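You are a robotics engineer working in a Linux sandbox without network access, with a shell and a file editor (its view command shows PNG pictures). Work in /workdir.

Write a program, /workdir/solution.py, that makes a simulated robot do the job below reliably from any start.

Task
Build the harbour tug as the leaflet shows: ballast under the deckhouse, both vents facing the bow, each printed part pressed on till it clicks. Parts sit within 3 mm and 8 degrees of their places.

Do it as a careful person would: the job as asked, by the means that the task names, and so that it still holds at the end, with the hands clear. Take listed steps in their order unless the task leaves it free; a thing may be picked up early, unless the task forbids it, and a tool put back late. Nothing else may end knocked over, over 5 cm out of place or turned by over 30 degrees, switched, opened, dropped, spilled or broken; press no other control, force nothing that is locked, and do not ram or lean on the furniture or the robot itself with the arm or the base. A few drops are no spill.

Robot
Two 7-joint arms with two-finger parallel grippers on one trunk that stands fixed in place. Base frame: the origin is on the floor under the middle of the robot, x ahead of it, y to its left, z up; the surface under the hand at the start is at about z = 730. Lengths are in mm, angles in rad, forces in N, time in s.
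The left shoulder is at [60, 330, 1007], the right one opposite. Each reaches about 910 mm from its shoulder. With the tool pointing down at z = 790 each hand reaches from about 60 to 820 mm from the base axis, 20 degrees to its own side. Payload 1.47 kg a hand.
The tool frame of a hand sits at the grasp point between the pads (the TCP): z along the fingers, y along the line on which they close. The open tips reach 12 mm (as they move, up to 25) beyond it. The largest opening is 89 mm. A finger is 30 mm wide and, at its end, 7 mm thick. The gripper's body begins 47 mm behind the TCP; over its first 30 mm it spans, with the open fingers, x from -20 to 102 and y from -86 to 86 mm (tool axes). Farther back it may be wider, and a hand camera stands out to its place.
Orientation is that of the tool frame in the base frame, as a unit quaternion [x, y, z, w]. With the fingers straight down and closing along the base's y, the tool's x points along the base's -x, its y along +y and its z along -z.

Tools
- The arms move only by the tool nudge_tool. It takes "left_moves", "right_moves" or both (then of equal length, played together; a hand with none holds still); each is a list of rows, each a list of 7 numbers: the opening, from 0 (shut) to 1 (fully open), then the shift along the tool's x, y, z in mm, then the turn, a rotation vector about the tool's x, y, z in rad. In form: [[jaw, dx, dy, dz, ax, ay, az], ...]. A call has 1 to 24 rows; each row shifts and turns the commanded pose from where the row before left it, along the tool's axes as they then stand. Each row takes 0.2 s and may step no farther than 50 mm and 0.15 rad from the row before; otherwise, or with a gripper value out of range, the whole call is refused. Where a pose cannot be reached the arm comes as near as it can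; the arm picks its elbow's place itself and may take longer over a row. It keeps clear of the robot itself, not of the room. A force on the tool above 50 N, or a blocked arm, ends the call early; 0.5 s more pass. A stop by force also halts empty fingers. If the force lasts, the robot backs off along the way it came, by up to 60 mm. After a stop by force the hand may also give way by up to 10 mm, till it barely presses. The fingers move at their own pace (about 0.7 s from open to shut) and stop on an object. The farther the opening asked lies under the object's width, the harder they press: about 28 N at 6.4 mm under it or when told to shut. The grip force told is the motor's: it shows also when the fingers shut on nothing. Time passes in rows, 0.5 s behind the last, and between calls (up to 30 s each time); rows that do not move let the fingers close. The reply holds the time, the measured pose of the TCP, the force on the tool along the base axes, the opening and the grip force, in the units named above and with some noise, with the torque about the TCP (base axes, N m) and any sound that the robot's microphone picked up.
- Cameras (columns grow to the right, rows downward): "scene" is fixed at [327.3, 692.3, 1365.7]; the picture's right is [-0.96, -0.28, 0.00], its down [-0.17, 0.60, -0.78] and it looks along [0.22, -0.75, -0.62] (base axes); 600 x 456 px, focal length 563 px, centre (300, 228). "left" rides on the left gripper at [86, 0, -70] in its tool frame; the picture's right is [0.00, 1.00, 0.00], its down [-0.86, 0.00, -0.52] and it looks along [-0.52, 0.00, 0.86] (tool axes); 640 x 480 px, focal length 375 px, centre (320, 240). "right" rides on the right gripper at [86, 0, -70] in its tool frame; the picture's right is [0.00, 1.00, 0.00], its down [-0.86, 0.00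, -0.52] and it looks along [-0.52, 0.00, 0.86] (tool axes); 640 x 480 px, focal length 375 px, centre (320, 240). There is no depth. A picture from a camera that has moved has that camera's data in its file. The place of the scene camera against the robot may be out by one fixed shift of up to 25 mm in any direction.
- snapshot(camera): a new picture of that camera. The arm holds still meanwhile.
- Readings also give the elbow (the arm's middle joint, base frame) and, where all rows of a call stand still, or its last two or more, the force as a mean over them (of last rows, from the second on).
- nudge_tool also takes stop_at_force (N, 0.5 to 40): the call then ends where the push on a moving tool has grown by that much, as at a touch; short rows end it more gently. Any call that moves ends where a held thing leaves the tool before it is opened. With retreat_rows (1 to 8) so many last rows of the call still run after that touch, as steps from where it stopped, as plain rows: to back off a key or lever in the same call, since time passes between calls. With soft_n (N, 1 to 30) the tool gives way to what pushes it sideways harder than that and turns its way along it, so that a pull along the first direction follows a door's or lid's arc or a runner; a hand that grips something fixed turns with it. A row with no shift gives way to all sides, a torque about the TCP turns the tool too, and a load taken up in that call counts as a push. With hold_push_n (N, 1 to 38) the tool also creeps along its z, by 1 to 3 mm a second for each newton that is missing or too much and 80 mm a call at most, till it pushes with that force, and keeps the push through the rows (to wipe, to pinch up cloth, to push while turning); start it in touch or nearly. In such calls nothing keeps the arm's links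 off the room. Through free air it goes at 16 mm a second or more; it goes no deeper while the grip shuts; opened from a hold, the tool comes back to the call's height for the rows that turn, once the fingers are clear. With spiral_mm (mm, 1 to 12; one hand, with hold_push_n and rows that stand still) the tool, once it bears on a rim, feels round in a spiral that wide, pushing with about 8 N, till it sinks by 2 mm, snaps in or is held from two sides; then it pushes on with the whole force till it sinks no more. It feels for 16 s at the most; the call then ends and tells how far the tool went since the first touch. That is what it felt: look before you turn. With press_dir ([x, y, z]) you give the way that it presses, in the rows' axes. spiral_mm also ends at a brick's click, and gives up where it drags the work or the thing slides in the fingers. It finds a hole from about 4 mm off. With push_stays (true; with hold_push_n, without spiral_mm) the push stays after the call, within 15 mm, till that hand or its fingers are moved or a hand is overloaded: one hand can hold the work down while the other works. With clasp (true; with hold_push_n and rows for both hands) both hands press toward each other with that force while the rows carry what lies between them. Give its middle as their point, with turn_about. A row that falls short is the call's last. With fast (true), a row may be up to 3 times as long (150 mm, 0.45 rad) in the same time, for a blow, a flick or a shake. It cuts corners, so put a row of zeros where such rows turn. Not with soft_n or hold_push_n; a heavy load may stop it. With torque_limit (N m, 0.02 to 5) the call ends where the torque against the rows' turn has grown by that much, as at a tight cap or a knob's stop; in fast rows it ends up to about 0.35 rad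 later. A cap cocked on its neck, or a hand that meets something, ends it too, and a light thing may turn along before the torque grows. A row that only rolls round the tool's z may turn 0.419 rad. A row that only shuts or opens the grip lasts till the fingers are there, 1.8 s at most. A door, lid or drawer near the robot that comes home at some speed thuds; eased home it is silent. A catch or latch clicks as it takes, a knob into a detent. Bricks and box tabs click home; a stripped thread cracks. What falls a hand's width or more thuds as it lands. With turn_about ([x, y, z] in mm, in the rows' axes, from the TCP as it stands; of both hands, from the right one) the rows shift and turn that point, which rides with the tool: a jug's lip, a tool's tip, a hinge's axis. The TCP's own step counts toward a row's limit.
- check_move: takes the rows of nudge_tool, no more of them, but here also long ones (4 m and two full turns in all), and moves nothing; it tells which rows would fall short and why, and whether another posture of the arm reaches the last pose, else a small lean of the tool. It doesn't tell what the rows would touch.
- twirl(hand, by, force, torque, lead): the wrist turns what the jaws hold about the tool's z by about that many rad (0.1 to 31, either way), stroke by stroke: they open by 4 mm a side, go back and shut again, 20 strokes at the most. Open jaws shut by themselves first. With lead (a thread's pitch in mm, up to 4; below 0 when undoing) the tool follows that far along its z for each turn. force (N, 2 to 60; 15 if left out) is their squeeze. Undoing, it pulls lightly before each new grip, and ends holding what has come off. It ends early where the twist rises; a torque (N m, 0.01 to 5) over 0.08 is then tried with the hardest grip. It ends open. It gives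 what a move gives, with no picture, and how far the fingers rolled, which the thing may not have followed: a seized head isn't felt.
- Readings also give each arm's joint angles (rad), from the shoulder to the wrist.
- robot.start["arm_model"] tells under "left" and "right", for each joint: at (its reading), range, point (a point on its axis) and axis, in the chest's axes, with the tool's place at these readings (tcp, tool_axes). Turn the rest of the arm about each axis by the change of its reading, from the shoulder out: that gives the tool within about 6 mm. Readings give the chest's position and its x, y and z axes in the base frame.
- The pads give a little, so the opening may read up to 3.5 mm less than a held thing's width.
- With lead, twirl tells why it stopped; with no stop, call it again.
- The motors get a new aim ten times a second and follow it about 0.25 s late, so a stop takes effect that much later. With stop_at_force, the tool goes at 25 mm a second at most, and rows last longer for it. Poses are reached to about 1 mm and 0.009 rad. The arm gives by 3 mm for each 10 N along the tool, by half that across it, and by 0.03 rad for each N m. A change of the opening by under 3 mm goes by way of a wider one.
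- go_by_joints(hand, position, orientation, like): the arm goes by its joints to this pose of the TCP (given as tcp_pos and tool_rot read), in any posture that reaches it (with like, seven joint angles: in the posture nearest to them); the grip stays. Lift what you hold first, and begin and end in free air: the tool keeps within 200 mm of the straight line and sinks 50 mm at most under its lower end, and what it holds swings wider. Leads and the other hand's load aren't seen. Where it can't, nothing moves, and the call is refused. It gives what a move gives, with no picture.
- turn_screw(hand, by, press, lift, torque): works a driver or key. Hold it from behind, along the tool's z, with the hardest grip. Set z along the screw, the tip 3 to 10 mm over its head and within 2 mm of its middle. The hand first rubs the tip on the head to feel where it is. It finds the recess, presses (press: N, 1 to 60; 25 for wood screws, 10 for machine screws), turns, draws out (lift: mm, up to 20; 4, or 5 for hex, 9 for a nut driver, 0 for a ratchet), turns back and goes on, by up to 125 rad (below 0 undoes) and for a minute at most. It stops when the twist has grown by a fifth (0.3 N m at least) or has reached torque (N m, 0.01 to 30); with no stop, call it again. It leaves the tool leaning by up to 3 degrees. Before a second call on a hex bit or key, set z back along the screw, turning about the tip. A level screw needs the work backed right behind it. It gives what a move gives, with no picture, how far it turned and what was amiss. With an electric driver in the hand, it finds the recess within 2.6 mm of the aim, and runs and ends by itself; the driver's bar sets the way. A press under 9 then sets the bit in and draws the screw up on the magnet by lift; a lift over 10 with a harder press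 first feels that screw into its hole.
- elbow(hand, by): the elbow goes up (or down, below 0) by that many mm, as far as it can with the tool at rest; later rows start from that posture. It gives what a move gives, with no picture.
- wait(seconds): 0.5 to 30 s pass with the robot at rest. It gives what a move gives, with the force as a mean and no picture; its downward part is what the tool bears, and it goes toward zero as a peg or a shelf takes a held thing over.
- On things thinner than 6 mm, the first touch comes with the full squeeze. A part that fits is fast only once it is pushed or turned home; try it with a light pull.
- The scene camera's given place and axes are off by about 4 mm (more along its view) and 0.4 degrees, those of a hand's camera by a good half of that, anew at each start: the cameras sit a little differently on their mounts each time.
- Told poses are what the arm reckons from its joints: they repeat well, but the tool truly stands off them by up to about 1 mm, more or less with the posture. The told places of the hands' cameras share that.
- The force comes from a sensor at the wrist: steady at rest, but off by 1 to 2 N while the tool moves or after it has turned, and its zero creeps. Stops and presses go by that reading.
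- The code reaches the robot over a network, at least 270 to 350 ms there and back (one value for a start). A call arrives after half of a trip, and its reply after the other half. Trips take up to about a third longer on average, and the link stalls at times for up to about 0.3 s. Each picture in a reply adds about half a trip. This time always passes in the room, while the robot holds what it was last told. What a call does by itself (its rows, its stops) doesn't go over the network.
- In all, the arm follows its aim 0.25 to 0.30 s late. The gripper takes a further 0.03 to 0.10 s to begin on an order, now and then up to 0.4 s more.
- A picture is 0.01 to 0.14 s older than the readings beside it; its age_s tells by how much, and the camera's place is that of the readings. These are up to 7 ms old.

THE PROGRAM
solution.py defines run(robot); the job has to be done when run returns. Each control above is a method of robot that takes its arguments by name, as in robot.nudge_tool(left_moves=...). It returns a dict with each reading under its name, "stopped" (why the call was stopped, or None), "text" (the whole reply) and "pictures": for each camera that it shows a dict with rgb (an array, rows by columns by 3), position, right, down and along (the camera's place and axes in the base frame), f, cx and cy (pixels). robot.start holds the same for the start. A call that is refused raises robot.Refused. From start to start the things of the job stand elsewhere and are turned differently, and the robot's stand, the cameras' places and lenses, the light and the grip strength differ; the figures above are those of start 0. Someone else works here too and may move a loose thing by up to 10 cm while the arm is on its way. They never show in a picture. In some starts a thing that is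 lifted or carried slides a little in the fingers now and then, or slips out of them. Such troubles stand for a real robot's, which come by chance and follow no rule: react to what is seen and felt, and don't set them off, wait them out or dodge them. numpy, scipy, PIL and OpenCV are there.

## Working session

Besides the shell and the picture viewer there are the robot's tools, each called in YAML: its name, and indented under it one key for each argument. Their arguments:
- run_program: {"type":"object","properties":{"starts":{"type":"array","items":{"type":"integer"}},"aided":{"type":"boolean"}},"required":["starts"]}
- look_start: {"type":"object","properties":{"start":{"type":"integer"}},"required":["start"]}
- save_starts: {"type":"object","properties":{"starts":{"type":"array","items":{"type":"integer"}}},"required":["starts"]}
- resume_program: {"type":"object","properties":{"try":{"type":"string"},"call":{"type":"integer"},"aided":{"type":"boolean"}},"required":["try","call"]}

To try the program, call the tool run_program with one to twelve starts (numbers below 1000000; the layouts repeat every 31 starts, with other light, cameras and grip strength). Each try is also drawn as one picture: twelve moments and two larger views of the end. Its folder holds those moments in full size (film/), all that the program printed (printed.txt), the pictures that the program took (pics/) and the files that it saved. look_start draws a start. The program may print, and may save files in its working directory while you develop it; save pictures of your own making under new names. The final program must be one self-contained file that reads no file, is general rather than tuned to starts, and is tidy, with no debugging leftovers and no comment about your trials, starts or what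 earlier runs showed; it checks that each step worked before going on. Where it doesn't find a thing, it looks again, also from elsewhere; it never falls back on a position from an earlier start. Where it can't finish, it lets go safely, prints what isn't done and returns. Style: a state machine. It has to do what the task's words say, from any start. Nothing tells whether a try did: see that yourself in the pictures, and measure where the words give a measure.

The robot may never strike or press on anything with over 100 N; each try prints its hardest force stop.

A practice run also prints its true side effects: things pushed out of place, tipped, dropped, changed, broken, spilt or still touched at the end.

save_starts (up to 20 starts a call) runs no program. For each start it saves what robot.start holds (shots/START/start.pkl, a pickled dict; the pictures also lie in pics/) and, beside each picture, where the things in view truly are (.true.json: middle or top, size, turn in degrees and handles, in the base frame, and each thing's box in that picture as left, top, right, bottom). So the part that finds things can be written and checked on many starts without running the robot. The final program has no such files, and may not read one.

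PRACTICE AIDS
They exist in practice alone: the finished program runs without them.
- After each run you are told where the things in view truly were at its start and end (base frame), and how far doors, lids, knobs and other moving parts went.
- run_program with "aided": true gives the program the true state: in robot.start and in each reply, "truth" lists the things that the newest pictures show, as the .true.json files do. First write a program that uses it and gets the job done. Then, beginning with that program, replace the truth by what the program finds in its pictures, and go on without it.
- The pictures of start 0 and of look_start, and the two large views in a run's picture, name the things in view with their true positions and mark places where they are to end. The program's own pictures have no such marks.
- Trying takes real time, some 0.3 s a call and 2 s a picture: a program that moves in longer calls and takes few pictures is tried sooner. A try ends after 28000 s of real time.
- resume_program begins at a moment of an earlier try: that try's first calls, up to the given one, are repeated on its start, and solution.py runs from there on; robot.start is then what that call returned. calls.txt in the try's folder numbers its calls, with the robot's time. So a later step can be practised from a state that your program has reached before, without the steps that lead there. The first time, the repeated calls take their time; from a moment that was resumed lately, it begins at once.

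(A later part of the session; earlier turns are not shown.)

```bash
cd /workdir; cat src/e_kinematics.py src/f_arm.py src/g_planning.py
```

```text
# ----------------------------------------------------------------------------
# Arm kinematics
# ----------------------------------------------------------------------------

class Kinematics:
    """Forward and inverse kinematics of one arm, for many poses at once."""

    EASE = np.array([1.0, 1.0, 0.1, 1.0, 0.7, 1.0, 1.0])     # keeps the elbow up
    LIMITS = np.array([(-2.6, 2.6), (-1.5, 1.8), (-1.5, 1.5), (0.6, 2.85), (-2.2, 2.2), (-1.3, 2.6), (-2.85, 2.85)])

    def __init__(self, start, side):
        model = start["arm_model"][side]
        chest = pose(start["chest position"], np.array(start["chest axes"]).T)
        self.rest = np.array(model["at"])
        self.points = apply(chest, model["point"])
        self.axes = unit(np.array(model["axis"]) @ chest[:3, :3].T)
        self.tool = chest @ pose(model["tcp"], np.array(model["tool_axes"]).T)
        self.shoulder = self.points[0]

    def forward(self, joints):
        """Tool poses, and the joints' points and axes."""
        count = len(joints)
        R, t = np.tile(np.eye(3), (count, 1, 1)), np.zeros((count, 3))
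        points, axes = [], []
        for point, axis, turn in zip(self.points, self.axes, (joints - self.rest).T):
            points.append(R @ point + t)
            axes.append(R @ axis)
            R = R @ Rotation.from_rotvec(turn[:, None] * axis).as_matrix()
            t = points[-1] - R @ point
        T = np.tile(np.eye(4), (count, 1, 1))
        T[:, :3, :3], T[:, :3, 3] = R, t
        return T @ self.tool, np.stack(points, 1), np.stack(axes, 1)

    def solve(self, goals, guess=None):
        """Joint angles for the tool poses, and whether each is reached well inside the limits."""
        goals = np.asarray(goals)
        if guess is None:
            joints = np.tile([0.0, 0.4, 0.0, 1.7, 0.0, 1.1, 0.0], (len(goals), 1))
            away = goals[:, :3, 3] - self.shoulder
            joints[:, 0] = np.arctan2(away[:, 1], away[:, 0]) * self.axes[0, 2]
            T, _, axes = self.forward(joints)
            have, want = T[:, :3, 1], goals[:, :3, 1]
            joints[:, 6] = np.arctan2(np.sum(np.cross(have, want) * axes[:, 6], 1), np.sum(have * want, 1))
        else:
            joints = np.array(np.broadcast_to(guess, (len(goals), 7)))
        for _ in range(25):
            T, points, axes = self.forward(joints)
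            turn = Rotation.from_matrix(goals[:, :3, :3] @ T[:, :3, :3].transpose(0, 2, 1)).as_rotvec()
            miss = np.c_[(goals[:, :3, 3] - T[:, :3, 3]) / 300, turn]
            if np.abs(miss).max() < 1e-3:
                break
            J = np.concatenate([np.cross(axes, T[:, None, :3, 3] - points) / 300, axes], 2)
            eased = J * self.EASE[:, None]
            step = (eased @ np.linalg.solve(J.transpose(0, 2, 1) @ eased + 3e-4 * np.eye(6), miss[..., None]))[..., 0]
            joints += step * np.minimum(1, 0.4 / (np.abs(step).max(1, keepdims=True) + 1e-9))
            joints[:, :6] = np.clip(joints[:, :6], *self.LIMITS[:6].T)
        if guess is None:
            joints[:, 6] = (joints[:, 6] + np.pi) % (2 * np.pi) - np.pi
        return joints, (np.abs(miss).max(1) < 3e-3) & (np.abs(joints[:, 6]) < self.LIMITS[6, 1])

    def strain(self, goals):
        """How hard each tool pose is on the arm; infinite where it is out of reach."""
        strains = np.full(len(goals), np.inf)
        near = np.linalg.norm(goals[:, :3, 3] - 200 * goals[:, :3, 2] - self.shoulder, axis=1) < 760
        if near.any():
            joints, reached = self.solve(goals[near])
            room = np.minimum(joints - self.LIMITS[:, 0], self.LIMITS[:, 1] - joints)
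            strains[near] = np.where(reached, 2 * np.maximum(0.35 - room, 0).sum(1), np.inf)
        return strains


# ----------------------------------------------------------------------------
# One arm with its gripper and camera
# ----------------------------------------------------------------------------

def down(yaw, at, pitch=0.0):
    """A tool pose with the fingers down; at yaw 0 the camera is on the robot's side."""
    return pose(at, (0, 0, yaw)) @ np.diag([-1.0, 1, -1, 1]) @ pose(turn=(0, pitch, 0))


def between(A, B, share):
    turn = pose(turn=share * turn_of(A[:3, :3].T @ B[:3, :3]))
    return shifted(A @ turn, share * (B[:3, 3] - A[:3, 3]))


class Arm:
    def __init__(self, robot, side, sounds):
        self.robot, self.side, self.sounds = robot, side, sounds
        self.kinematics = Kinematics(robot.start, side)
        outward = 1 if side == "left" else -1
        self.parking = down(np.pi + outward, (230, 600 * outward, 1020))
        self.opening = FULL_GAP
        self.cast, self.mount_error = np.ones(3), np.eye(4)
        self.read(robot.start)

    def read(self, reply):
        def own(name):
            return np.array(reply[f"{self.side}_{name}"], float)
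        self.tool = pose(own("tcp_pos"), Rotation.from_quat(own("tool_rot")).as_matrix())
        self.joints, self.force, self.gap = own("joint angles"), own("wrist_force"), float(own("finger_gap"))
        return self.listen(reply)

    def listen(self, reply):
        """Count the snaps of joints that close and the pops of joints that let go."""
        for line in re.findall(r"^heard:.*", reply["text"], re.MULTILINE):
            self.sounds.update(re.findall(r"snap|pop", line))
        return reply

    def nudge(self, rows, **options):
        """Play the rows; False if they were stopped."""
        for first in range(0, len(rows), 24):
            moves = [[self.opening / FULL_GAP, *map(float, row)] for row in rows[first:first + 24]]
            if self.read(self.robot.nudge_tool(**{f"{self.side}_moves": moves}, **options))["stopped"]:
                return False
        return True

    def follow(self, *path, step=45.0, **options):
        """Go in straight lines through the poses; False if stopped, or left short of the last."""
        rows, here = [], self.tool
        for goal in path:
            count = max(1, int(np.ceil(max(distance(here, goal) / step, angle(here, goal) / 0.14))))
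            stops = [between(here, goal, k / count) for k in range(count + 1)]
            moves = [inverse(A) @ B for A, B in zip(stops, stops[1:])]
            rows += [np.r_[M[:3, 3], turn_of(M)] for M in moves]
            here = goal
        return self.nudge(rows, **options) and distance(self.tool, here) < 5 and angle(self.tool, here) < 0.06

    def press(self, floor, force, stride):
        """Feel down in small steps, giving way sideways, till a click, that force or that height."""
        rest, clicks, push = self.force, self.sounds["snap"], np.zeros(3)
        for _ in range(30):
            to_go = self.tool[2, 3] - floor
            if self.sounds["snap"] > clicks or push[2] > force or to_go < 0.4:
                break
            shift = np.r_[0.1 * push[:2] * (np.abs(push[:2]) > 0.8), -min(stride, to_go)]
            if not self.nudge([np.r_[shift @ self.tool[:3, :3], 0, 0, 0]]):
                break
            push = self.force - rest

    def set_gap(self, gap):
        self.opening = float(np.clip(gap, 0, FULL_GAP))
        self.nudge([np.zeros(6)] * 2)

    def shoot(self):
        return self.listen(self.robot.snapshot(camera=self.side))["pictures"][self.side]

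    def calibrate(self, shots):
        """Learn the camera's tint and seat from pictures taken with the fingers as they stand."""
        self.cast = colour_cast([shot["rgb"] for shot in shots])
        self.mount_error = mount_error([Picture(shot, self.side, self.cast) for shot in shots[:3]], self.gap)

    def develop(self, shot):
        picture = Picture(shot, self.side, self.cast, self.mount_error)
        picture.hand = [(Shape(finger_solids(self.gap)), picture.tool)]
        return picture


# ----------------------------------------------------------------------------
# Planning: what is in the way, how to hold a part, where to take it, by which route
# ----------------------------------------------------------------------------

PICK_SLACK, RELEASE_SLACK = 10, 6       # how much wider than the part the fingers open
BERTH = 14                              # the room kept round the hand on its way
RELAY_COST = 4.0


class Terrain:
    """The height of all that stands on the bench, in plan, in cells of 1 mm."""

    FOREIGN_HEIGHT = 75

    def __init__(self, things, foreign):
        self.foreign = foreign.repeat(CELL, 0).repeat(CELL, 1)
        self.heights = np.full(self.foreign.shape, TABLE, np.float32)
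        bodies = [apply(T, solid.corners) for shape, T in things for solid in shape.solids]
        for corners in sorted(bodies, key=lambda corners: corners[:, 2].max()):
            outline = cv2.convexHull(np.int32(8 * (corners[:, :2] - CORNER)[:, ::-1]))
            cv2.fillConvexPoly(self.heights, outline, corners[:, 2].max(), shift=3)
        self.grown = {}

    def lift(self, poses, points, berth, wary=False):
        """How far each pose must rise till the points clear all that lies within berth of them in plan."""
        if (berth, wary) not in self.grown:
            heights = np.maximum(self.heights, np.float32(self.foreign * wary * (TABLE + self.FOREIGN_HEIGHT)))
            disc = cv2.getStructuringElement(cv2.MORPH_ELLIPSE, (2 * berth + 1,) * 2)
            self.grown[berth, wary] = cv2.dilate(heights, disc)
        points = np.float32(np.c_[points, np.ones(len(points))].T)
        lifts = [np.zeros(0)]
        for first in range(0, len(poses), 200):
            some = np.float32(shifted(np.eye(4), [*-CORNER, 0]) @ poses[first:first + 200])
            x, y, z = (some[:, axis] @ points for axis in range(3))
            ground = cv2.remap(self.grown[berth, wary], y, x, cv2.INTER_NEAREST, borderMode=cv2.BORDER_REPLICATE)
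            lifts.append((ground - z).max(1))
        return np.concatenate(lifts)

    def free_spots(self, radius, near, count=6):
        """Open places in front of the robot for a thing of that radius, the handiest first."""
        room = cv2.distanceTransform(np.uint8((self.heights <= TABLE) & ~self.foreign), cv2.DIST_L2, 5)
        spots = np.array(list(itertools.product(range(340, 680, 10), range(-360, 370, 10))))
        room = room[tuple(np.int32(spots - CORNER).T)] - radius
        merit = (np.minimum(room, 70) - 0.12 * np.abs(spots[:, 1]) - 0.1 * np.abs(spots[:, 0] - 450)
                 - 0.05 * np.linalg.norm(spots - near[:2], axis=1))
        chosen = []
        for spot in spots[room > 15][np.argsort(-merit[room > 15])]:
            if len(chosen) < count and all(np.linalg.norm(spot - other) > 90 for other in chosen):
                chosen.append(spot)
        return [np.r_[spot, 0.0] for spot in chosen]


@functools.cache
def grasps_on(kind):
    """The sound ways to hold a kind: tool poses in its frame, widths, and how poor each hold is."""
    grasps = []
    for grip, lean, flip in itertools.product(kind.grips, np.arange(30) * np.pi / 15, SIDES[:1 + kind.folds % 2]):
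        shut, level = np.eye(3)[grip.axis], np.eye(3)[1 - grip.axis]
        inward = -np.cos(lean) * UP - np.sin(lean) * level
        face = pose(grip.middle * shut + np.mean(grip.heights) * UP,
                    np.c_[np.cross(flip * shut, inward), flip * shut, inward])
        spots = itertools.product(np.linspace(-grip.across, grip.across, 41), np.linspace(*grip.heights, 21))
        spots = apply(inverse(face), np.array(list(spots)) @ [level, UP])[:, ::2]
        fingers = Shape(finger_solids(grip.width)).corners
        for aside in np.linspace(-1, 1, 5) * (0.5 * spots[:, 0].max() + 6):
            strip = spots[np.abs(spots[:, 0] - aside) < 13]
            first, last = strip[:, 1].min(), strip[:, 1].max()
            for depth in np.linspace(first + 4, min(last + 1, first + 28), 7):
                tool = face @ pose((aside, 0, depth - fingertip(grip.width)))
                held = strip[strip[:, 1] < depth - 0.5]
                if (apply(tool, fingers)[:, 2].min() > grip.floor + 1
                        and apply(inverse(tool), kind.shape.corners)[:, 2].min() > -42):
                    extent = np.sqrt(12) * held.std(0) + 0.1
                    cost = 5 / extent[1] + 8 / np.hypot(*extent) + np.sum(held.mean(0) ** 2) / 400 + abs(aside) / 60
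                    grasps.append((tool, grip.width, cost))
    return tuple(map(np.array, zip(*grasps)))


@dataclass
class Move:
    """One arm takes a part with one grasp, to its place on the tug or to a place on the bench."""
    arm: Arm
    grasp: np.ndarray       # the tool in the part's frame
    width: float
    to: np.ndarray          # the part's pose in the hull's frame if it mounts, else in the base frame
    mounts: bool
    cost: float


class Planner:
    def __init__(self, arms):
        self.arms = arms
        self.shunned = []       # tool poses at which something went wrong

    def tool_costs(self, terrain, tools, width, slack):
        """For each arm, how awkward each tool pose is; infinite where it is blocked or out of reach."""
        tips, hand = gripper_points(width, slack)
        live = np.flatnonzero((tools[:, 2, 2] < -0.45) & (np.abs(tools[:, 2, 1]) < 0.6))
        live = live[terrain.lift(tools[live], tips[::25], 1) < -1.5]
        live = live[terrain.lift(tools[live], hand, 5) < -3]
        tight = terrain.lift(tools[live], tips, 1)
        live, tight = live[tight < -1.5], tight[tight < -1.5]
        costs = np.full((len(self.arms), len(tools)), np.inf, np.float32)
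        if not len(live):
            return costs
        tools = tools[live]
        roomy = terrain.lift(tools, np.vstack([tips[::2], hand[::3]]), 4, wary=True)
        cost = (2 * np.arccos(np.minimum(-tools[:, 2, 2], 1)) + 3 * np.abs(tools[:, 2, 1])
                + 0.3 * np.maximum(tight + 3, 0) + (roomy > -1) * (0.6 + roomy / 30))
        for failed in self.shunned:
            cost += 3 * ((np.linalg.norm(tools[:, :3, 3] - failed[:3, 3], axis=1) < 40)
                         & (np.linalg.norm(tools[:, :3, :3] - failed[:3, :3], axis=(1, 2)) < 0.45))
        cells = np.round(tools[:, :3, 1:] * (10, 10, 0.04)).reshape(len(tools), -1)
        _, distinct, same = np.unique(cells, axis=0, return_index=True, return_inverse=True)
        raised = pose(UP * 50) @ tools[distinct]
        for index, arm in enumerate(self.arms):
            costs[index, live] = cost + arm.kinematics.strain(raised)[same.ravel()]
        return costs

    def grasp_costs(self, terrain, kind, places, slack):
        """The costs [place, arm, grasp] of holding the kind at the places, and its best turn for each."""
        grasps, widths, _ = grasps_on(kind)
        costs = np.zeros((len(self.arms), len(places), kind.folds, len(grasps)), np.float32)
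        for width, (index, place) in itertools.product(set(widths), enumerate(places)):
            tools = place @ kind.turns[:, None] @ grasps[widths == width]
            found = self.tool_costs(terrain, tools.reshape(-1, 4, 4), width, slack)
            costs[:, index][..., widths == width] = found.reshape(len(self.arms), kind.folds, -1)
        return costs.min(2).swapaxes(0, 1), costs.argmin(2).swapaxes(0, 1)

    def next_move(self, terrain, part, hull, step):
        """The first move of the cheapest way to the part's place: direct, or by way of the bench."""
        kind = part.kind
        grasps, widths, poor = grasps_on(kind)
        (pick,), (pick_turn,) = self.grasp_costs(terrain, kind, [part.pose], PICK_SLACK)
        (mount,), (mount_turn,) = self.grasp_costs(terrain, kind, [hull @ step.place], RELEASE_SLACK)
        places, turns, ways = [step.place], [mount_turn], mount[None]
        for ups in (UPRIGHT, ON_A_FACE):
            if (pick + poor + ways).min() < 2 * RELAY_COST or np.isinf(pick.min() + mount.min()):
                break
            rests = self.rests(terrain, kind, part.pose, ups)
            put, put_turns = self.grasp_costs(terrain, kind, rests, PICK_SLACK)
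            places, turns = [step.place, *rests], [mount_turn, *put_turns]
            ways = mount[None]
            for _ in range(3):
                onward = (put + poor + ways.min(0)).min((1, 2), keepdims=True)
                ways = np.concatenate([mount[None], put + RELAY_COST + onward])
            if np.isfinite((pick + ways).min()):
                break
        total = pick + poor + ways
        way, arm, grasp = np.unravel_index(total.argmin(), total.shape)
        if np.isinf(total.min()):
            return None
        picked, placed = kind.turns[pick_turn[arm, grasp]], kind.turns[turns[way][arm, grasp]]
        return Move(self.arms[arm], picked @ grasps[grasp], widths[grasp],
                    places[way] @ placed @ inverse(picked), way == 0, total.min())

    def onward_move(self, terrain, move, held, hull, step):
        """With the part in the hand: the move to its step's place if there is one, else to the bench."""
        options = [([step.place], hull)] if step else []
        options += [(self.rests(terrain, held.kind, held.pose, ups), np.eye(4)) for ups in (UPRIGHT, ON_A_FACE)]
        for places, frame in options:
            places = (np.reshape(places, (-1, 1, 4, 4)) @ held.kind.turns).reshape(-1, 4, 4)
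            best = self.best_of(terrain, pose(UP * 2) @ frame @ places @ move.grasp, move.width, RELEASE_SLACK, move.arm)
            if best:
                return Move(move.arm, move.grasp, move.width, places[best[1]], frame is hull, 0.0)
        return None

    @staticmethod
    def rests(terrain, kind, near, ups):
        """Poses in which the kind may be put down on the bench."""
        spots = terrain.free_spots(kind.shape.radius, near[:3, 3], 6 if len(ups) == 1 else 3)
        return [shifted(T, spot - apply(T, kind.shape.middle) * (1, 1, 0))
                for spot in spots for T in attitudes(kind, ups)]

    def best_of(self, terrain, tools, width, slack, arm=None, extra=0.0):
        """The cheapest arm and the index of its tool pose; None if there is none."""
        costs = self.tool_costs(terrain, np.asarray(tools), width, slack) + extra
        costs[[arm not in (None, other) for other in self.arms]] = np.inf
        side, index = np.unravel_index(costs.argmin(), costs.shape)
        return (self.arms[side], index) if np.isfinite(costs.min()) else None


def route(terrain, arm, goal, points, margin):
    """Tool poses from over the arm's to over the goal, on a low way that keeps the points clear by the margin."""
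    start = arm.tool
    swing = arm.kinematics.solve([goal])[0][0] - arm.joints
    routes = []
    for bulge in itertools.product((0, -50, -110, 50), (0, -90, 90)):
        count = 2 + int(max((distance(start, goal) + 2 * np.hypot(*bulge)) / 30, np.abs(swing).max() / 0.12))
        share = np.linspace(0, 1, count)[:, None]
        path = arm.kinematics.forward(arm.joints + share * swing)[0]
        path[0], path[-1] = start, goal
        path[:, :2, 3] = start[:2, 3] + share * (goal - start)[:2, 3] + 4 * share * (1 - share) * bulge
        path[:, 2, 3] = min(start[2, 3], goal[2, 3])
        needed = path[:, 2, 3] + np.maximum(terrain.lift(path, points, BERTH, wary=True) + margin, 0)
        needed[[0, -1]] = np.maximum(needed[[0, -1]], (start[2, 3], goal[2, 3]))
        strides = np.r_[0, np.linalg.norm(np.diff(path[:, :2, 3], axis=0), axis=1)]
        apart = np.abs(np.cumsum(strides) - np.cumsum(strides)[:, None])
        path[:, 2, 3] = (needed - np.maximum(apart - 30, 0)).max(1)
        blocked = np.isinf(arm.kinematics.strain(path))
        routes.append((strides @ (path[:, 2, 3] - TABLE + 1000 * blocked), path))
    return min(routes, key=lambda entry: entry[0])[1]
```

```bash
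cd /workdir; cat src/h_bench.py src/i_builder.py
```

```text
# ----------------------------------------------------------------------------
# What is known of the bench
# ----------------------------------------------------------------------------

def levelled(T):
    return pose((*T[:2, 3], TABLE), UP * np.arctan2(T[1, 0], T[0, 0]))


@dataclass(eq=False)
class Part:
    kind: Kind
    pose: np.ndarray = None     # where it was last known to be
    lost: bool = True

    @property
    def middle(self):
        return apply(self.pose, self.kind.marked.middle)

    @property
    def standing(self):
        return self.pose[2, 2] > 0.99 and abs(self.pose[2, 3] - TABLE) < 5

    def put(self, T):
        """Note where it is; what is nearly on the table rests on it."""
        if self.kind is BALLAST and T[2, 2] < -0.5:     # the block is the same either way up
            T = spun(T, apply(T, BALLAST.shape.middle), np.pi * T[:3, 0])
        self.pose, self.lost = T, False
        over = apply(T, self.kind.shape.corners)[:, 2].min() - TABLE
        if self.standing:
            self.pose = levelled(T)
        elif over < 3:
            self.pose = shifted(T, -UP * over)


class Bench:
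    """The hull, the steps mounted on it, and the loose things round it."""

    BOLDEST_FIRST = (LEAFLET, DECKHOUSE, BALLAST, ROOF, RAFT, WHEELHOUSE, WINCH, WINDLASS, BOLLARD, FUNNEL, VENT, MAST)

    def __init__(self, shoulders):
        self.hull = Part(HULL)
        kinds = sorted([LEAFLET, *[step.kind for step in STEPS]], key=self.BOLDEST_FIRST.index)
        self.parts = [self.hull, *map(Part, kinds)]
        self.mounted = []
        self.foreign = np.zeros(CELLS.shape[:2], bool)
        self.beyond_reach = np.all([np.linalg.norm(CELLS - at[:2], axis=2) > 900 for at in shoulders], axis=0)

    def seat(self, step):
        return self.hull.pose @ step.place

    def things(self, *without):
        """The (shape, pose) of all that is known, but for those parts and steps."""
        things = [(part.kind.shape, part.pose) for part in self.parts if part.pose is not None and part not in without]
        if self.hull not in without:
            things += [(step.kind.shape, self.seat(step)) for step in self.mounted if step not in without]
        return things

    def terrain(self, *without):
        return Terrain(self.things(*without), self.foreign)

    def tug(self, outlined):
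        return hull_solids(outlined) + [solid for step in self.mounted for solid in step.solids]

    def find(self, part, pictures, *stances, tries):
        """The best fit for a part anywhere in the pictures: upright on the table, or else in the stances."""
        kind = Kind("tug", self.tug(True), HULL.marks, 1) if part is self.hull else part.kind
        others = self.things(part, *[other for other in self.parts if other.lost])
        barred = self.foreign | (CELLS[..., 0] < 650 if kind is LEAFLET else self.beyond_reach)
        ground = cv2.morphologyEx(Terrain(others, self.foreign).heights, cv2.MORPH_OPEN, np.ones((17, 17)))
        ground = np.minimum(ground[::CELL, ::CELL], TABLE + 100)
        best = detect(kind, pictures, others, np.full_like(ground, TABLE), barred, UPRIGHT, tries)
        for ups in stances if kind.grips else ():
            if best.score < CERTAIN:
                found = detect(kind, pictures, others, ground, barred, ups, tries)
                best = found if found.score > best.score + 0.03 else best
        return best

    def refit(self, part, pictures, any_turn=False):
        """Fit a part anew near where it should be, and note the pose if it is a likely one."""
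        kind, others = part.kind, self.things(part)
        reach, spread = ((8, 8, 0, 0, 0, 0.26), STANDING) if part.standing else ((6, 6, 0, 0, 0, 0.26), RESTING)
        found = settle(kind.shape, [part.pose], pictures, reach, spread, others=others)
        turns = [part.pose @ pose(turn=UP * k * np.pi / 6) for k in range(1, 12 // kind.folds)]
        if any_turn and turns:
            turned_round = settle(kind.shape, turns, pictures, reach, spread, others=others)
            found = turned_round if turned_round.score > found.score + 0.03 else found
        if found.score > LIKELY:
            part.put(kind.nearest(found.pose, part.pose))
        return found

    def refit_hull(self, picture, reach):
        """Fit the hull anew by its pegs and what is mounted on it; False if it is not within reach."""
        shape, others = Shape(self.tug(False)), self.things(self.hull)
        T = self.hull.pose
        if reach:
            T = search(shape, [T], [picture], (reach, reach, 0, 0, 0, 0.03), 1.2, others=others)[0]
        found = fit(shape, T, [picture], (3, 3, 1.5, 0.006, 0.006, 0.03), others=others, expected=levelled(T),
                    searches=(6, 5, 4, 3, 2, 1.5, 1.5))
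        if found.score > SURE:
            self.hull.pose = found.pose
        return found.score > SURE

    def offset(self, part, step):
        """How far a part is from a step's place: aside, in height and in angle."""
        seat = self.seat(step)
        T = part.kind.nearest(part.pose, seat)
        return np.linalg.norm((T - seat)[:2, 3]), (T - seat)[2, 3], angle(T, seat)


# ----------------------------------------------------------------------------
# The state machine
# ----------------------------------------------------------------------------

class State(enum.Enum):
    SURVEY = enum.auto()        # look over the bench and find everything
    CHOOSE = enum.auto()        # decide on the next move
    SEARCH = enum.auto()        # look for a thing that is not where it was
    APPROACH = enum.auto()      # go over the part and look at it
    GRASP = enum.auto()
    CARRY = enum.auto()
    SET_DOWN = enum.auto()      # put the part on the bench, to take it anew
    ALIGN = enum.auto()         # measure the held part against its place
    INSERT = enum.auto()
    CLICK = enum.auto()         # press a part home with the shut fingertips
    CHECK = enum.auto()         # see that the part sits in its place
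    RESEAT = enum.auto()        # close a joint that was heard to let go
    INSPECT = enum.auto()       # see that the whole tug is there
    FINISH = enum.auto()        # let go, clear the hands and report
    END = enum.auto()


class Builder:
    """One method for each state; each gives the state that follows."""

    SURVEY_ROWS = {"right": (-90, -340), "left": (430, 170)}
    HIGH, LOW = 70, 14          # the margins over the terrain of an empty hand and of a carried part
    MOST_TRIES = 16             # moves and searches for one step

    def __init__(self, robot):
        self.sounds = collections.Counter()
        self.arms = [Arm(robot, side, self.sounds) for side in self.SURVEY_ROWS]
        self.arm = self.arms[-1]        # the one that works; the other is parked
        self.bench = Bench([arm.kinematics.shoulder for arm in self.arms])
        self.planner = Planner(self.arms)
        self.part = self.move = self.held = None
        self.tries = collections.Counter()
        self.presses = 0                # fingertip presses since the part was last in the hand
        self.regrasp = False            # whether the held part must be set down before it is mounted
        self.unheard = 0                # joints that stayed silent when they were pressed again
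        self.inspected = False

    def run(self):
        state = State.SURVEY
        while state is not State.END:
            state = getattr(self, state.name.lower())()

    # -- helpers ---------------------------------------------------------------

    @property
    def step(self):
        return next((step for step in STEPS if step not in self.bench.mounted), None)

    @property
    def open_joints(self):
        printed = sum(step.printed for step in self.bench.mounted)
        return printed - (self.sounds["snap"] - self.sounds["pop"]) - self.unheard

    @property
    def goal(self):
        """The tool pose at which the held part is where it should go."""
        return (self.bench.hull.pose if self.move.mounts else np.eye(4)) @ self.move.to @ self.move.grasp

    def use(self, arm):
        if arm is not self.arm:
            self.travel(self.arm.parking, self.HIGH, FULL_GAP)
            self.arm = arm

    def bulk(self, opening):
        """Points on the hand, at its present opening and at that one, and on what it holds."""
        if self.held:
            load = apply(inverse(self.move.grasp), skin(self.held.kind.solids, 8))
            return np.vstack([*gripper_points(self.move.width, 0), load])
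        return np.vstack([points for gap in (self.arm.opening, opening) for points in gripper_points(gap, 0)])

    def travel(self, goal, margin, opening=None):
        """Rise, take the opening, and go to the goal or as low over it as the margin allows."""
        opening = self.arm.opening if opening is None else opening
        path = route(self.bench.terrain(self.held), self.arm, goal, self.bulk(opening), margin)
        if path[0, 2, 3] > self.arm.tool[2, 3] + 2:
            self.arm.follow(path[0], step=30)
        if self.held and not self.holding():
            return False
        self.arm.opening = opening
        return self.arm.follow(*path[1:])

    def rise(self, margin):
        terrain = self.bench.terrain(self.held)
        lift = terrain.lift(self.arm.tool[None], self.bulk(self.arm.opening), BERTH)[0] + margin
        if lift > 2:
            self.arm.follow(shifted(self.arm.tool, UP * lift), step=30)

    def holding(self):
        """Track the held part; if it has left the fingers, note that it is lost."""
        self.held.pose = self.arm.tool @ inverse(self.move.grasp)
        if self.arm.gap < self.move.width - 5:
            self.held.lost, self.held = True, None
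        return self.held is not None

    def release(self, slack):
        if self.holding():
            self.held.put(self.held.pose)
            self.held = None
            self.arm.set_gap(self.move.width + slack)

    def look(self):
        picture = self.arm.develop(self.arm.shoot())
        if self.held:
            self.holding()
        return picture

    def views(self, place, far, count):
        """Pictures of a place from so many sides, by one arm."""
        tools = [down(yaw, (0, 0, 0), pitch) for yaw in np.arange(12) * np.pi / 6 for pitch in (0.1, 0.5)]
        tools = np.array([shifted(T, place - apply(T @ CAMERA_MOUNT, (0, 0, far))) for T in tools])
        pictures, arm, extra = [], self.arm if self.held else None, 1.5 * tools[:, 2, 2] ** 2
        for _ in range(count):
            best = self.planner.best_of(self.bench.terrain(self.held), tools, FULL_GAP, 0, arm, extra)
            if best:
                arm, tool = best[0], tools[best[1]]
                self.use(arm)
                self.travel(tool, self.HIGH, None if self.held else FULL_GAP)
                pictures.append(self.look())
                extra = extra + 4 * np.maximum(tools[:, :3, 1] @ tool[:3, 1], 0)
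        return pictures

    def refit_hold(self, picture):
        """Measure how the part lies in the fingers now; False if it is not seen there."""
        kind, expected, shut = self.held.kind, self.held.pose, self.arm.tool[:3, 1]
        level = unit(np.cross(shut, UP))
        axes = np.c_[level, shut, np.cross(level, shut)]
        found = fit(kind.shape, expected, [picture], (0.6, 0.3, 1.0, 0.01, 0.03, 0.01), axes)
        slid = search(kind.shape, [expected], [picture], (3, 0, 9, 0, 0.45, 0), 0.8, axes)[0]
        slid = fit(kind.shape, slid, [picture], (1.5, 0.3, 5, 0.01, 0.2, 0.01), axes, expected=expected)
        found = slid if slid.score > found.score + 0.04 else found
        if found.score > FAIR:
            self.held.pose = found.pose
            self.move.grasp = inverse(found.pose) @ self.arm.tool
        return found.score > FAIR

    def retry(self, tool):
        """Back to the choice, with that tool pose out of favour."""
        self.planner.shunned.append(tool)
        return State.CHOOSE

    # -- finding ---------------------------------------------------------------

    def survey(self):
        pictures = []
        for arm in self.arms:
            self.use(arm)
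            one, other = self.SURVEY_ROWS[arm.side]
            shots = []
            for x, y in ((480, one), (700, one), (700, other), (480, other)):
                self.travel(down(np.pi, (x, y, 1027), 0.5), self.HIGH)
                shots.append(arm.shoot())
            arm.calibrate(shots)
            pictures += map(arm.develop, shots)
        self.bench.foreign = foreign_ground(pictures)
        for part in self.bench.parts:
            found = self.bench.find(part, pictures, tries=10)
            if found.score > LIKELY:
                part.put(found.pose)
        return State.CHOOSE

    def search(self):
        part = self.part
        places = [np.array([x, y, TABLE]) for x in (400, 590, 780) for y in range(-400, 600, 190)]
        if part.pose is not None:
            last = np.r_[part.middle[:2], min(part.middle[2], TABLE + 30)]
            places = [last, *sorted(places, key=lambda place: np.linalg.norm(place - last))]
            self.rise(self.HIGH)
        for place in places:
            found = self.bench.find(part, self.views(place, 340, 1), ON_A_FACE, tries=3)
            if found.score > FAINT:
                place = apply(found.pose, part.kind.marked.middle)
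            elif part.pose is None or place is not places[0]:
                continue
            pictures = self.views(place, 250 + part.kind.marked.radius, 3)
            found = self.bench.find(part, pictures, ON_A_FACE, ASKEW, tries=3)
            if found.score > LIKELY:
                part.put(found.pose)
                break
        return State.CHOOSE

    def choose(self):
        bench, step = self.bench, self.step
        if step is None:
            return State.FINISH if self.inspected else State.INSPECT
        self.tries[step] += 1
        if self.tries[step] > self.MOST_TRIES:
            return State.FINISH
        self.part = next((part for part in bench.parts if part.lost and self.tries[step, part] < 4), None)
        if self.part:
            self.tries[step, self.part] += 1
            return State.SEARCH
        if bench.hull.lost:
            return State.FINISH
        if self.held:
            return State.CARRY if self.plan_onward(None if self.regrasp else step) else State.FINISH
        moves = []
        parts = [part for part in bench.parts if part.kind is step.kind and not part.lost]
        for self.part in parts:
            aside, height, turn = bench.offset(self.part, step)
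            if aside < 2.5 and height < step.peg and turn < 0.2 and self.presses < 2:
                return State.CLICK
            moves.append((self.planner.next_move(bench.terrain(self.part), self.part, bench.hull.pose, step), self.part))
        moves = [(move, part) for move, part in moves if move]
        if not moves:
            for part in parts:          # it may be other than it seemed
                part.lost = True
            return State.CHOOSE if parts else State.FINISH
        self.move, self.part = min(moves, key=lambda entry: entry[0].cost)
        return State.APPROACH

    def plan_onward(self, step):
        move = self.planner.onward_move(self.bench.terrain(self.held), self.move, self.held, self.bench.hull.pose, step)
        self.move, self.part = move or self.move, self.held
        return move is not None

    # -- taking a part ---------------------------------------------------------

    def see_part(self, picture, any_turn):
        """Refit the part; False if it is gone, or lies so that the planned grasp no longer serves."""
        part, before = self.part, self.part.pose
        if self.bench.refit(part, [picture], any_turn).score < LIKELY:
            found = self.bench.find(part, [picture], tries=3)
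            part.lost = True
            if found.score > SURE:
                part.put(found.pose)
            return False
        tips, _ = gripper_points(self.move.width, PICK_SLACK)
        grasp = (part.pose @ self.move.grasp)[None]
        return angle(before, part.pose) < 0.3 and self.bench.terrain(part).lift(grasp, tips, 0)[0] < 0

    def approach(self):
        part, move, bench = self.part, self.move, self.bench
        self.use(move.arm)
        self.travel(part.pose @ move.grasp, self.HIGH, move.width + PICK_SLACK)
        picture = self.look()
        for other in bench.parts:
            if other.kind.grips and other is not part and not other.lost and distance(other.pose, part.pose) < 110:
                if picture.inside(picture.project(other.middle), 40):
                    found = bench.refit(other, [picture])
                    other.lost = found.score < FAINT and found.seen > 20
        if not self.see_part(picture, any_turn=True):
            return State.CHOOSE
        grasp = part.pose @ move.grasp
        lift = bench.terrain().lift(grasp[None], gripper_points(move.width, PICK_SLACK)[0], 9)[0]
        if not self.arm.follow(shifted(grasp, UP * (lift + 8)), step=30):
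            return self.retry(grasp)
        return State.GRASP if self.see_part(self.look(), any_turn=True) else State.CHOOSE

    def grasp(self):
        part, move, arm = self.part, self.move, self.arm
        grasp = part.pose @ move.grasp
        arm.follow(shifted(grasp, UP * (arm.tool - grasp)[2, 3]))
        arm.follow(grasp, step=8, stop_at_force=5)
        if not self.see_part(self.look(), any_turn=False):
            return State.CHOOSE
        grasp = part.pose @ move.grasp
        if np.linalg.norm((grasp - arm.tool)[:2, 3]) > PICK_SLACK / 2:
            return State.CHOOSE
        if distance(grasp, arm.tool) > 1.2:
            arm.follow(grasp, step=3, stop_at_force=6)
        if distance(grasp, arm.tool) > 2.5:
            return self.retry(grasp)
        arm.set_gap(0)
        if abs(arm.gap - move.width) > 3:
            arm.set_gap(move.width + PICK_SLACK)
            return self.retry(grasp)
        miss = inverse(grasp) @ arm.tool        # the pads take out all of it but for a shift and a turn along them
        move.grasp = move.grasp @ pose(miss[:3, 3] * (1, 0, 1), turn_of(miss) * (0, 1, 0))
        self.held, self.presses, self.regrasp = part, 0, False
        return State.CARRY

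    def carry(self):
        arrived = self.travel(self.goal, self.LOW + 10 * self.move.mounts)
        if not (self.held and self.holding()):
            return State.CHOOSE
        if not arrived:
            return self.retry(self.goal)
        return State.ALIGN if self.move.mounts else State.SET_DOWN

    def set_down(self):
        picture = self.look()
        if self.held:
            self.refit_hold(picture)
            self.arm.follow(shifted(self.goal, UP * 6), step=15)
            self.arm.press(self.goal[2, 3] - 6, force=2, stride=1.5)
            self.release(PICK_SLACK)
        return State.CHOOSE

    # -- mounting it -----------------------------------------------------------

    def align(self):
        for reach, height in ((9, self.step.peg + 13), (0, self.step.peg + 6)):
            picture = self.look()
            if not self.held:
                return State.CHOOSE
            self.regrasp = not self.refit_hold(picture)
            self.bench.hull.lost = not self.bench.refit_hull(picture, reach)
            tips, _ = gripper_points(self.move.width, 0)
            self.regrasp |= self.bench.terrain(self.held).lift(self.goal[None], tips, 0)[0] > 1
            if self.regrasp or self.bench.hull.lost:
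                return State.CHOOSE
            over = shifted(self.goal, UP * (self.arm.tool - self.goal)[2, 3])
            if distance(over, self.arm.tool) > 2 or angle(over, self.arm.tool) > 0.05:
                self.arm.follow(over)
            if not self.arm.follow(shifted(self.goal, UP * height), step=15):
                self.holding()
                return self.retry(self.goal)
        return State.INSERT

    def insert(self):
        arm, step, goal = self.arm, self.step, self.goal
        clicks = self.sounds["snap"]
        arm.follow(shifted(between(arm.tool, goal, 0.6), UP * (step.peg + 2 - 0.4 * (arm.tool - goal)[2, 3])))
        arm.press(goal[2, 3] + 2.2, force=6, stride=1.4)
        if self.holding() and (arm.tool - goal)[2, 3] > 3.8 and self.sounds["snap"] == clicks:
            arm.nudge([np.zeros(6)] * 2, hold_push_n=8, spiral_mm=4, press_dir=(-arm.tool[2, :3]).tolist())
        if not (self.held and self.holding()):
            return State.CHOOSE
        if self.sounds["snap"] == clicks:
            if (arm.tool - goal)[2, 3] > 3.8:
                self.regrasp = True
                return self.retry(goal)
            if not step.stacked:
                arm.press(goal[2, 3] - 4, force=10 if step.printed else 4, stride=1.0)
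        self.release(RELEASE_SLACK)
        return State.CLICK if step.printed and self.sounds["snap"] == clicks else State.CHECK

    def click(self):
        self.presses += 1
        top = apply(self.bench.seat(self.step), UP * self.part.kind.shape.high[2])
        tools = [down(yaw, top, pitch) @ pose(-UP * fingertip(0))
                 for yaw in np.arange(24) * np.pi / 12 for pitch in (0, -0.2, 0.2, -0.4, 0.4, -0.6, 0.6)]
        best = self.planner.best_of(self.bench.terrain(self.part), pose(UP * 3) @ tools, 0, 0, self.arm,
                                    [0.3 * angle(T, self.arm.tool) for T in tools])
        if best:
            touch = tools[best[1]]
            body = Terrain([(self.part.kind.shape, self.bench.seat(self.step))], self.bench.foreign)
            touch = shifted(touch, UP * body.lift(touch[None], gripper_points(0, 0)[0], 2)[0])
            self.travel(touch, 12, opening=0)
            self.arm.set_gap(0)
            if self.arm.follow(shifted(touch, UP * 5), step=10):
                self.arm.press(touch[2, 3] - 5, force=7, stride=0.9)
        return State.CHECK

    def check(self):
        part, step, bench = self.part, self.step, self.bench
        self.rise(30)
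        picture = self.look()
        part.pose = bench.seat(step)
        bench.refit_hull(picture, 3)
        part.pose = bench.seat(step)
        part.lost = bench.refit(part, [picture], any_turn=True).score < LIKELY
        aside, height, turn = bench.offset(part, step)
        if part.lost or aside > 2 or height > 2 or turn > 0.12:
            return State.CHOOSE
        bench.parts.remove(part)
        bench.mounted.append(step)
        self.presses = 0
        return State.RESEAT if self.open_joints > 0 else State.CHOOSE

    def reseat(self):
        deckhouse, *others = [step for step in STEPS if step.printed and step in self.bench.mounted]
        for step in (deckhouse, *others[::-1], deckhouse):
            if self.open_joints > 0:
                self.squeeze(step)
        self.unheard += self.open_joints
        return State.CHOOSE

    def squeeze(self, step):
        """Take a mounted part lightly between the pads, which seats its joint again."""
        kind, bench = step.kind, self.bench
        grasps, widths, poor = grasps_on(kind)
        (costs,), (turns,) = self.planner.grasp_costs(bench.terrain(step), kind, [bench.seat(step)], RELEASE_SLACK)
        side, best = np.unravel_index((costs + poor).argmin(), costs.shape)
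        if np.isinf(costs[side, best]):
            return
        grasp = kind.turns[turns[side, best]] @ grasps[best]
        self.use(self.arms[side])
        self.travel(bench.seat(step) @ grasp, 20, widths[best] + RELEASE_SLACK)
        if bench.refit_hull(self.look(), 3):
            goal = bench.seat(step) @ grasp
            self.arm.follow(shifted(goal, UP * (self.arm.tool - goal)[2, 3]))
            if self.arm.follow(goal, step=8, stop_at_force=5):
                self.arm.set_gap(widths[best] - 3)
                self.arm.set_gap(widths[best] + RELEASE_SLACK)

    # -- ending ----------------------------------------------------------------

    def inspect(self):
        bench = self.bench
        self.inspected = True
        pictures = self.views(apply(bench.hull.pose, UP * DECK), 340, 2)
        for step in [step for step in bench.mounted if step.printed]:
            found = judge(step.kind.shape, bench.seat(step), pictures, bench.things(step))
            if found.score < FAINT and found.seen > 20:
                bench.mounted.remove(step)
                bench.parts.append(Part(step.kind, bench.seat(step)))
        return State.CHOOSE

    def finish(self):
        if self.held and self.plan_onward(None):
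            self.travel(self.goal, self.LOW)
        if self.held:
            self.arm.follow(pose((*self.arm.tool[:2, 3], TABLE), self.arm.tool[:3, :3]), step=8, stop_at_force=4)
            self.release(PICK_SLACK)
        self.travel(self.arm.parking, self.HIGH, FULL_GAP)
        undone = [step.kind.name for step in STEPS if step not in self.bench.mounted]
        if undone:
            print("Not mounted:", ", ".join(undone))
        if self.unheard + self.open_joints > 0:
            print("Joints not heard to click:", self.unheard + self.open_joints)
        elif not undone:
            print("The tug is built.")
        return State.END


def run(robot):
    Builder(robot).run()
```

```bash
cd /workdir; cat dev/log.py dev/lib.py; ls dev
```

```text
# ---------------- development harness ----------------
import time, pickle
np.set_printoptions(suppress=True, linewidth=220, precision=1)
def v6(T): return np.r_[T[:3,3],turn_of(T)*100].round(1)
DEV=dict(t=0,calls=0,pics=0,truth=None)
def _wrap(cls,name,after):
    f=getattr(cls,name)
    def g(self,*a,**k):
        r=f(self,*a,**k); after(self,r,*a,**k); return r
    setattr(cls,name,g)
_read=Arm.listen
def _r(self,reply):
    _read(self,reply); DEV['t']=reply.get('time',DEV['t']); DEV['calls']+=1
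    if reply.get('truth'): DEV['truth']=reply['truth']
    h=[l for l in reply['text'].split('\n') if l.startswith('heard')]
    if h: print('      ',h,self.force)
    if reply.get('stopped'): print('       STOP',reply['stopped'][:90],self.tool[:3,3],self.gap)
    return reply
Arm.listen=_r
def _shot(self,r): DEV['pics']+=1
_wrap(Arm,'shoot',_shot)
def _fol(self,r,*path,**k):
    if not r: print('       short',v6(inverse(path[-1])@self.tool),self.joints.round(2).tolist())
_wrap(Arm,'follow',_fol)
_press=Arm.press
def _p(self,floor,force,stride):
    f0=self.force; T0=self.tool; _press(self,floor,force,stride); print('      press',(self.tool-T0)[:3,3],'over floor %.1f'%(self.tool[2,3]-floor),self.force-f0)
Arm.press=_p
_refit=Bench.refit
def _rf(self,part,pictures,any_turn=False):
    T=part.pose; f=_refit(self,part,pictures,any_turn)
    print('      refit',part.kind.name,v6(inverse(T)@part.pose),'%.2f/%d'%(f.score,f.seen)); return f
Bench.refit=_rf
_find=Bench.find
def _fd(self,part,pictures,*a,**k):
    t=time.process_time(); f=_find(self,part,pictures,*a,**k)
    print('      find',part.kind.name,None if f.pose is None else (f.pose[:3,3].round().tolist(),(f.pose[2,:3]*10).round().tolist()),'%.2f/%d %.0fs'%(f.score,f.seen,time.process_time()-t)); return f
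Bench.find=_fd
_fit=fit
def fit(*a,**k):
    DEV['fit']=f=_fit(*a,**k); DEV.setdefault('fits',[]).append(f); del DEV['fits'][:-2]; return f
_rh=Bench.refit_hull
def _h(self,picture,reach):
    T=self.hull.pose; r=_rh(self,picture,reach); print('      hull',v6(inverse(T)@DEV['fit'].pose),'%.2f/%d'%(DEV['fit'].score,DEV['fit'].seen),r); return r
Bench.refit_hull=_h
_ho=Builder.refit_hold
def _o(self,picture):
    g=self.move.grasp; r=_ho(self,picture); print('      hold',v6(inverse(self.move.grasp)@g),['%.2f'%f.score for f in DEV['fits']],r,self.arm.gap); return r
Builder.refit_hold=_o
_judge=judge
def _loop(self,state=State.SURVEY):
    global judge
    while state is not State.END:
        t=time.process_time()
        print(f"{state.name} {self.step.kind.name if self.step else ''} t={DEV['t']:.0f} call={DEV['calls']-2} pic={DEV['pics']} cpu={t:.0f} {dict(self.sounds)}")
        if state is State.APPROACH or state is State.CARRY:
            m=self.move; T=self.part.pose@m.grasp
            print('      move',m.arm.side,m.width,'mounts' if m.mounts else m.to[:3,3],'cost %.1f'%m.cost,'at',T[:3,3],'tilt %.0f'%np.degrees(np.arccos(-T[2,2].clip(-1,1))),'grasp',m.grasp[:3,3],m.grasp[:3,2])
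        if state is State.INSPECT:
            def judge(*a): f=_judge(*a); print('      judge %.2f/%d'%(f.score,f.seen)); return f
        else: judge=_judge
        if state is State.CHOOSE: snapshot_state(self)
        state=HOOK(self,state) or getattr(self,state.name.lower())()
def HOOK(self,state): return None
NAMES={k.name:k for k in (HULL,*Bench.BOLDEST_FIRST)}
def snapshot_state(b):
    if b.held: return
    d=dict(parts=[(p.kind.name,p.pose,p.lost) for p in b.bench.parts],mounted=[STEPS.index(s) for s in b.bench.mounted],foreign=np.packbits(b.bench.foreign),
           sounds=dict(b.sounds),arm=b.arms.index(b.arm),arms=[(a.cast,a.mount_error,a.opening) for a in b.arms],unheard=b.unheard)
    pickle.dump(d,open('state_%04d.pkl'%(DEV['calls']-2),'wb'))
def restore(b,d):
    b.bench.parts=[Part(NAMES[n],T,l) for n,T,l in d['parts']]; b.bench.hull=b.bench.parts[0]; b.bench.mounted=[STEPS[i] for i in d['mounted']]
    b.bench.foreign=np.unpackbits(d['foreign']).reshape(500,750).astype(bool); b.sounds.clear(); b.sounds.update(d['sounds']); b.arm=b.arms[d['arm']]; b.unheard=d['unheard']
    for a,(c,e,o) in zip(b.arms,d['arms']): a.cast,a.mount_error,a.opening=c,e,o
Builder.run=_loop
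import glob,pickle,sys,time
for f in sorted(glob.glob('/workdir/src/[a-h]_*.py')): exec(compile(open(f).read(),f,'exec'))
def overlay(p,shape,T,others=(),half=None,size=420):
    tr=Trace(p,shape,T,[*p.hand,*others])
    pts=apply(T,tr.points); px,ac=tr.locate(pts,tr.tangents@T[:3,:3].T)
    allp=p.project(apply(T,shape.corners)).clip(0,640)
    lo,hi=allp.min(0),allp.max(0); c=(lo+hi)/2; half=half or max(hi-lo)/2+8; s=size/2/half
    M=np.array([[s,0,size/2-s*c[0]],[0,s,size/2-s*c[1]]])
    im=cv2.warpAffine(np.clip(p.image,0,1.1)**.7*235,M,(size,size),flags=cv2.INTER_CUBIC).clip(0,255).astype(np.uint8)[:,:,::-1].copy()
    _,_,miss,w=tr.measure(T,2)
    for q,m,ww in zip(px@M[:,:2].T+M[:,2],miss,w):
        cv2.circle(im,tuple((q*8).astype(int)),8,(0,255,0) if abs(m)<.6 and ww>.08 else ((0,0,255) if ww>.08 else (255,255,0)),-1,cv2.LINE_AA,3)
    return im
def sheet(ims,cols,path='/workdir/dev/m.png'):
    ims=list(ims); ims+=[np.zeros_like(ims[0])]*(-len(ims)%cols)
    cv2.imwrite(path,np.vstack([np.hstack(ims[i:i+cols]) for i in range(0,len(ims),cols)]))
def loadx(f):
    d=pickle.load(open(f,'rb')); p=Picture(d['pic'],d['cast'],d['E']); p.tool=p.told@inverse(CAMERA_MOUNT); p.hand=[(Shape(finger_solids(d['gap'])),p.tool)]; p.d=d; return p
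import json,os
from PIL import Image
def shot_of(f):
    d=json.load(open(f[:-4]+'.json')); d['rgb']=np.array(Image.open(f).convert('RGB')); return d
def survey_of(run,n=8,cache={}):
    fs=[f for f in sorted(glob.glob(f'/workdir/runs/{run}/pics/*.png')) if not os.path.basename(f).startswith('000')][:n]; out=[]
    for h in('right','left'):
        shots=[shot_of(f) for f in fs if h in os.path.basename(f)]
        cast=colour_cast([s['rgb'] for s in shots]); E=mount_error([Picture(s,cast) for s in shots[:3]],88.8)
        for s in shots:
            p=Picture(s,cast,E); p.tool=p.told@inverse(CAMERA_MOUNT); p.hand=[(Shape(finger_solids(88.8)),p.tool)]; p.side=h; out.append(p)
    return out
def show(p): return (np.clip(p.image,0,1.1)**.8*230).clip(0,255).astype(np.uint8)[:,:,::-1].copy()
ALLT=pickle.load(open('/workdir/dev/allt.pkl','rb'))
SURVEYS=['018_start%d'%s for s in (100,103,105,109,111,113,121,123,126)]
KIND={'hull':HULL,'block':BALLAST,'deckhouse':DECKHOUSE,'winch':WINCH,'bollard':BOLLARD,'raft':RAFT,'windlass':WINDLASS,'funnel':FUNNEL,'vent':VENT,'wheelhouse':WHEELHOUSE,'roof':ROOF,'mast':MAST}
def truth_of(L): return [(KIND[t['name'].split()[-1]],pose((*t['centre'][:2],730),(0,0,np.radians(t['yaw'])))) for t in ALLT[L%31] if t['name'].split()[-1] in KIND]
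np.set_printoptions(suppress=True,linewidth=200,precision=2)
def draw(p,things,im=None):
    im=show(p) if im is None else im
    for sh,T in things:
        tr=Trace(p,sh,T,p.hand)
        for q in p.project(apply(T,tr.points)): cv2.circle(im,tuple((q*8).astype(int)),4,(0,255,0),-1,cv2.LINE_AA,3)
    return im
allt.pkl
b2.py
b3.py
base.py
bundle.py
crops.py
e1.py
e2.py
e3.py
fingerfit.py
fingers.pkl
fit.pkl
kin.py
lay.py
lib.py
log.py
m.png
m1.png
mk.sh
mont.py
ortho.py
p1.py
params.py
scenes0.png
scenes1.png
scenes2.png
t1.py
t10.py
t2.py
t3.py
t4.py
t5.py
t6.py
t7.py
t8.py
t9.py
x1.py
x2.py
x3.py
x4.py
x4h.py
x5.py
```

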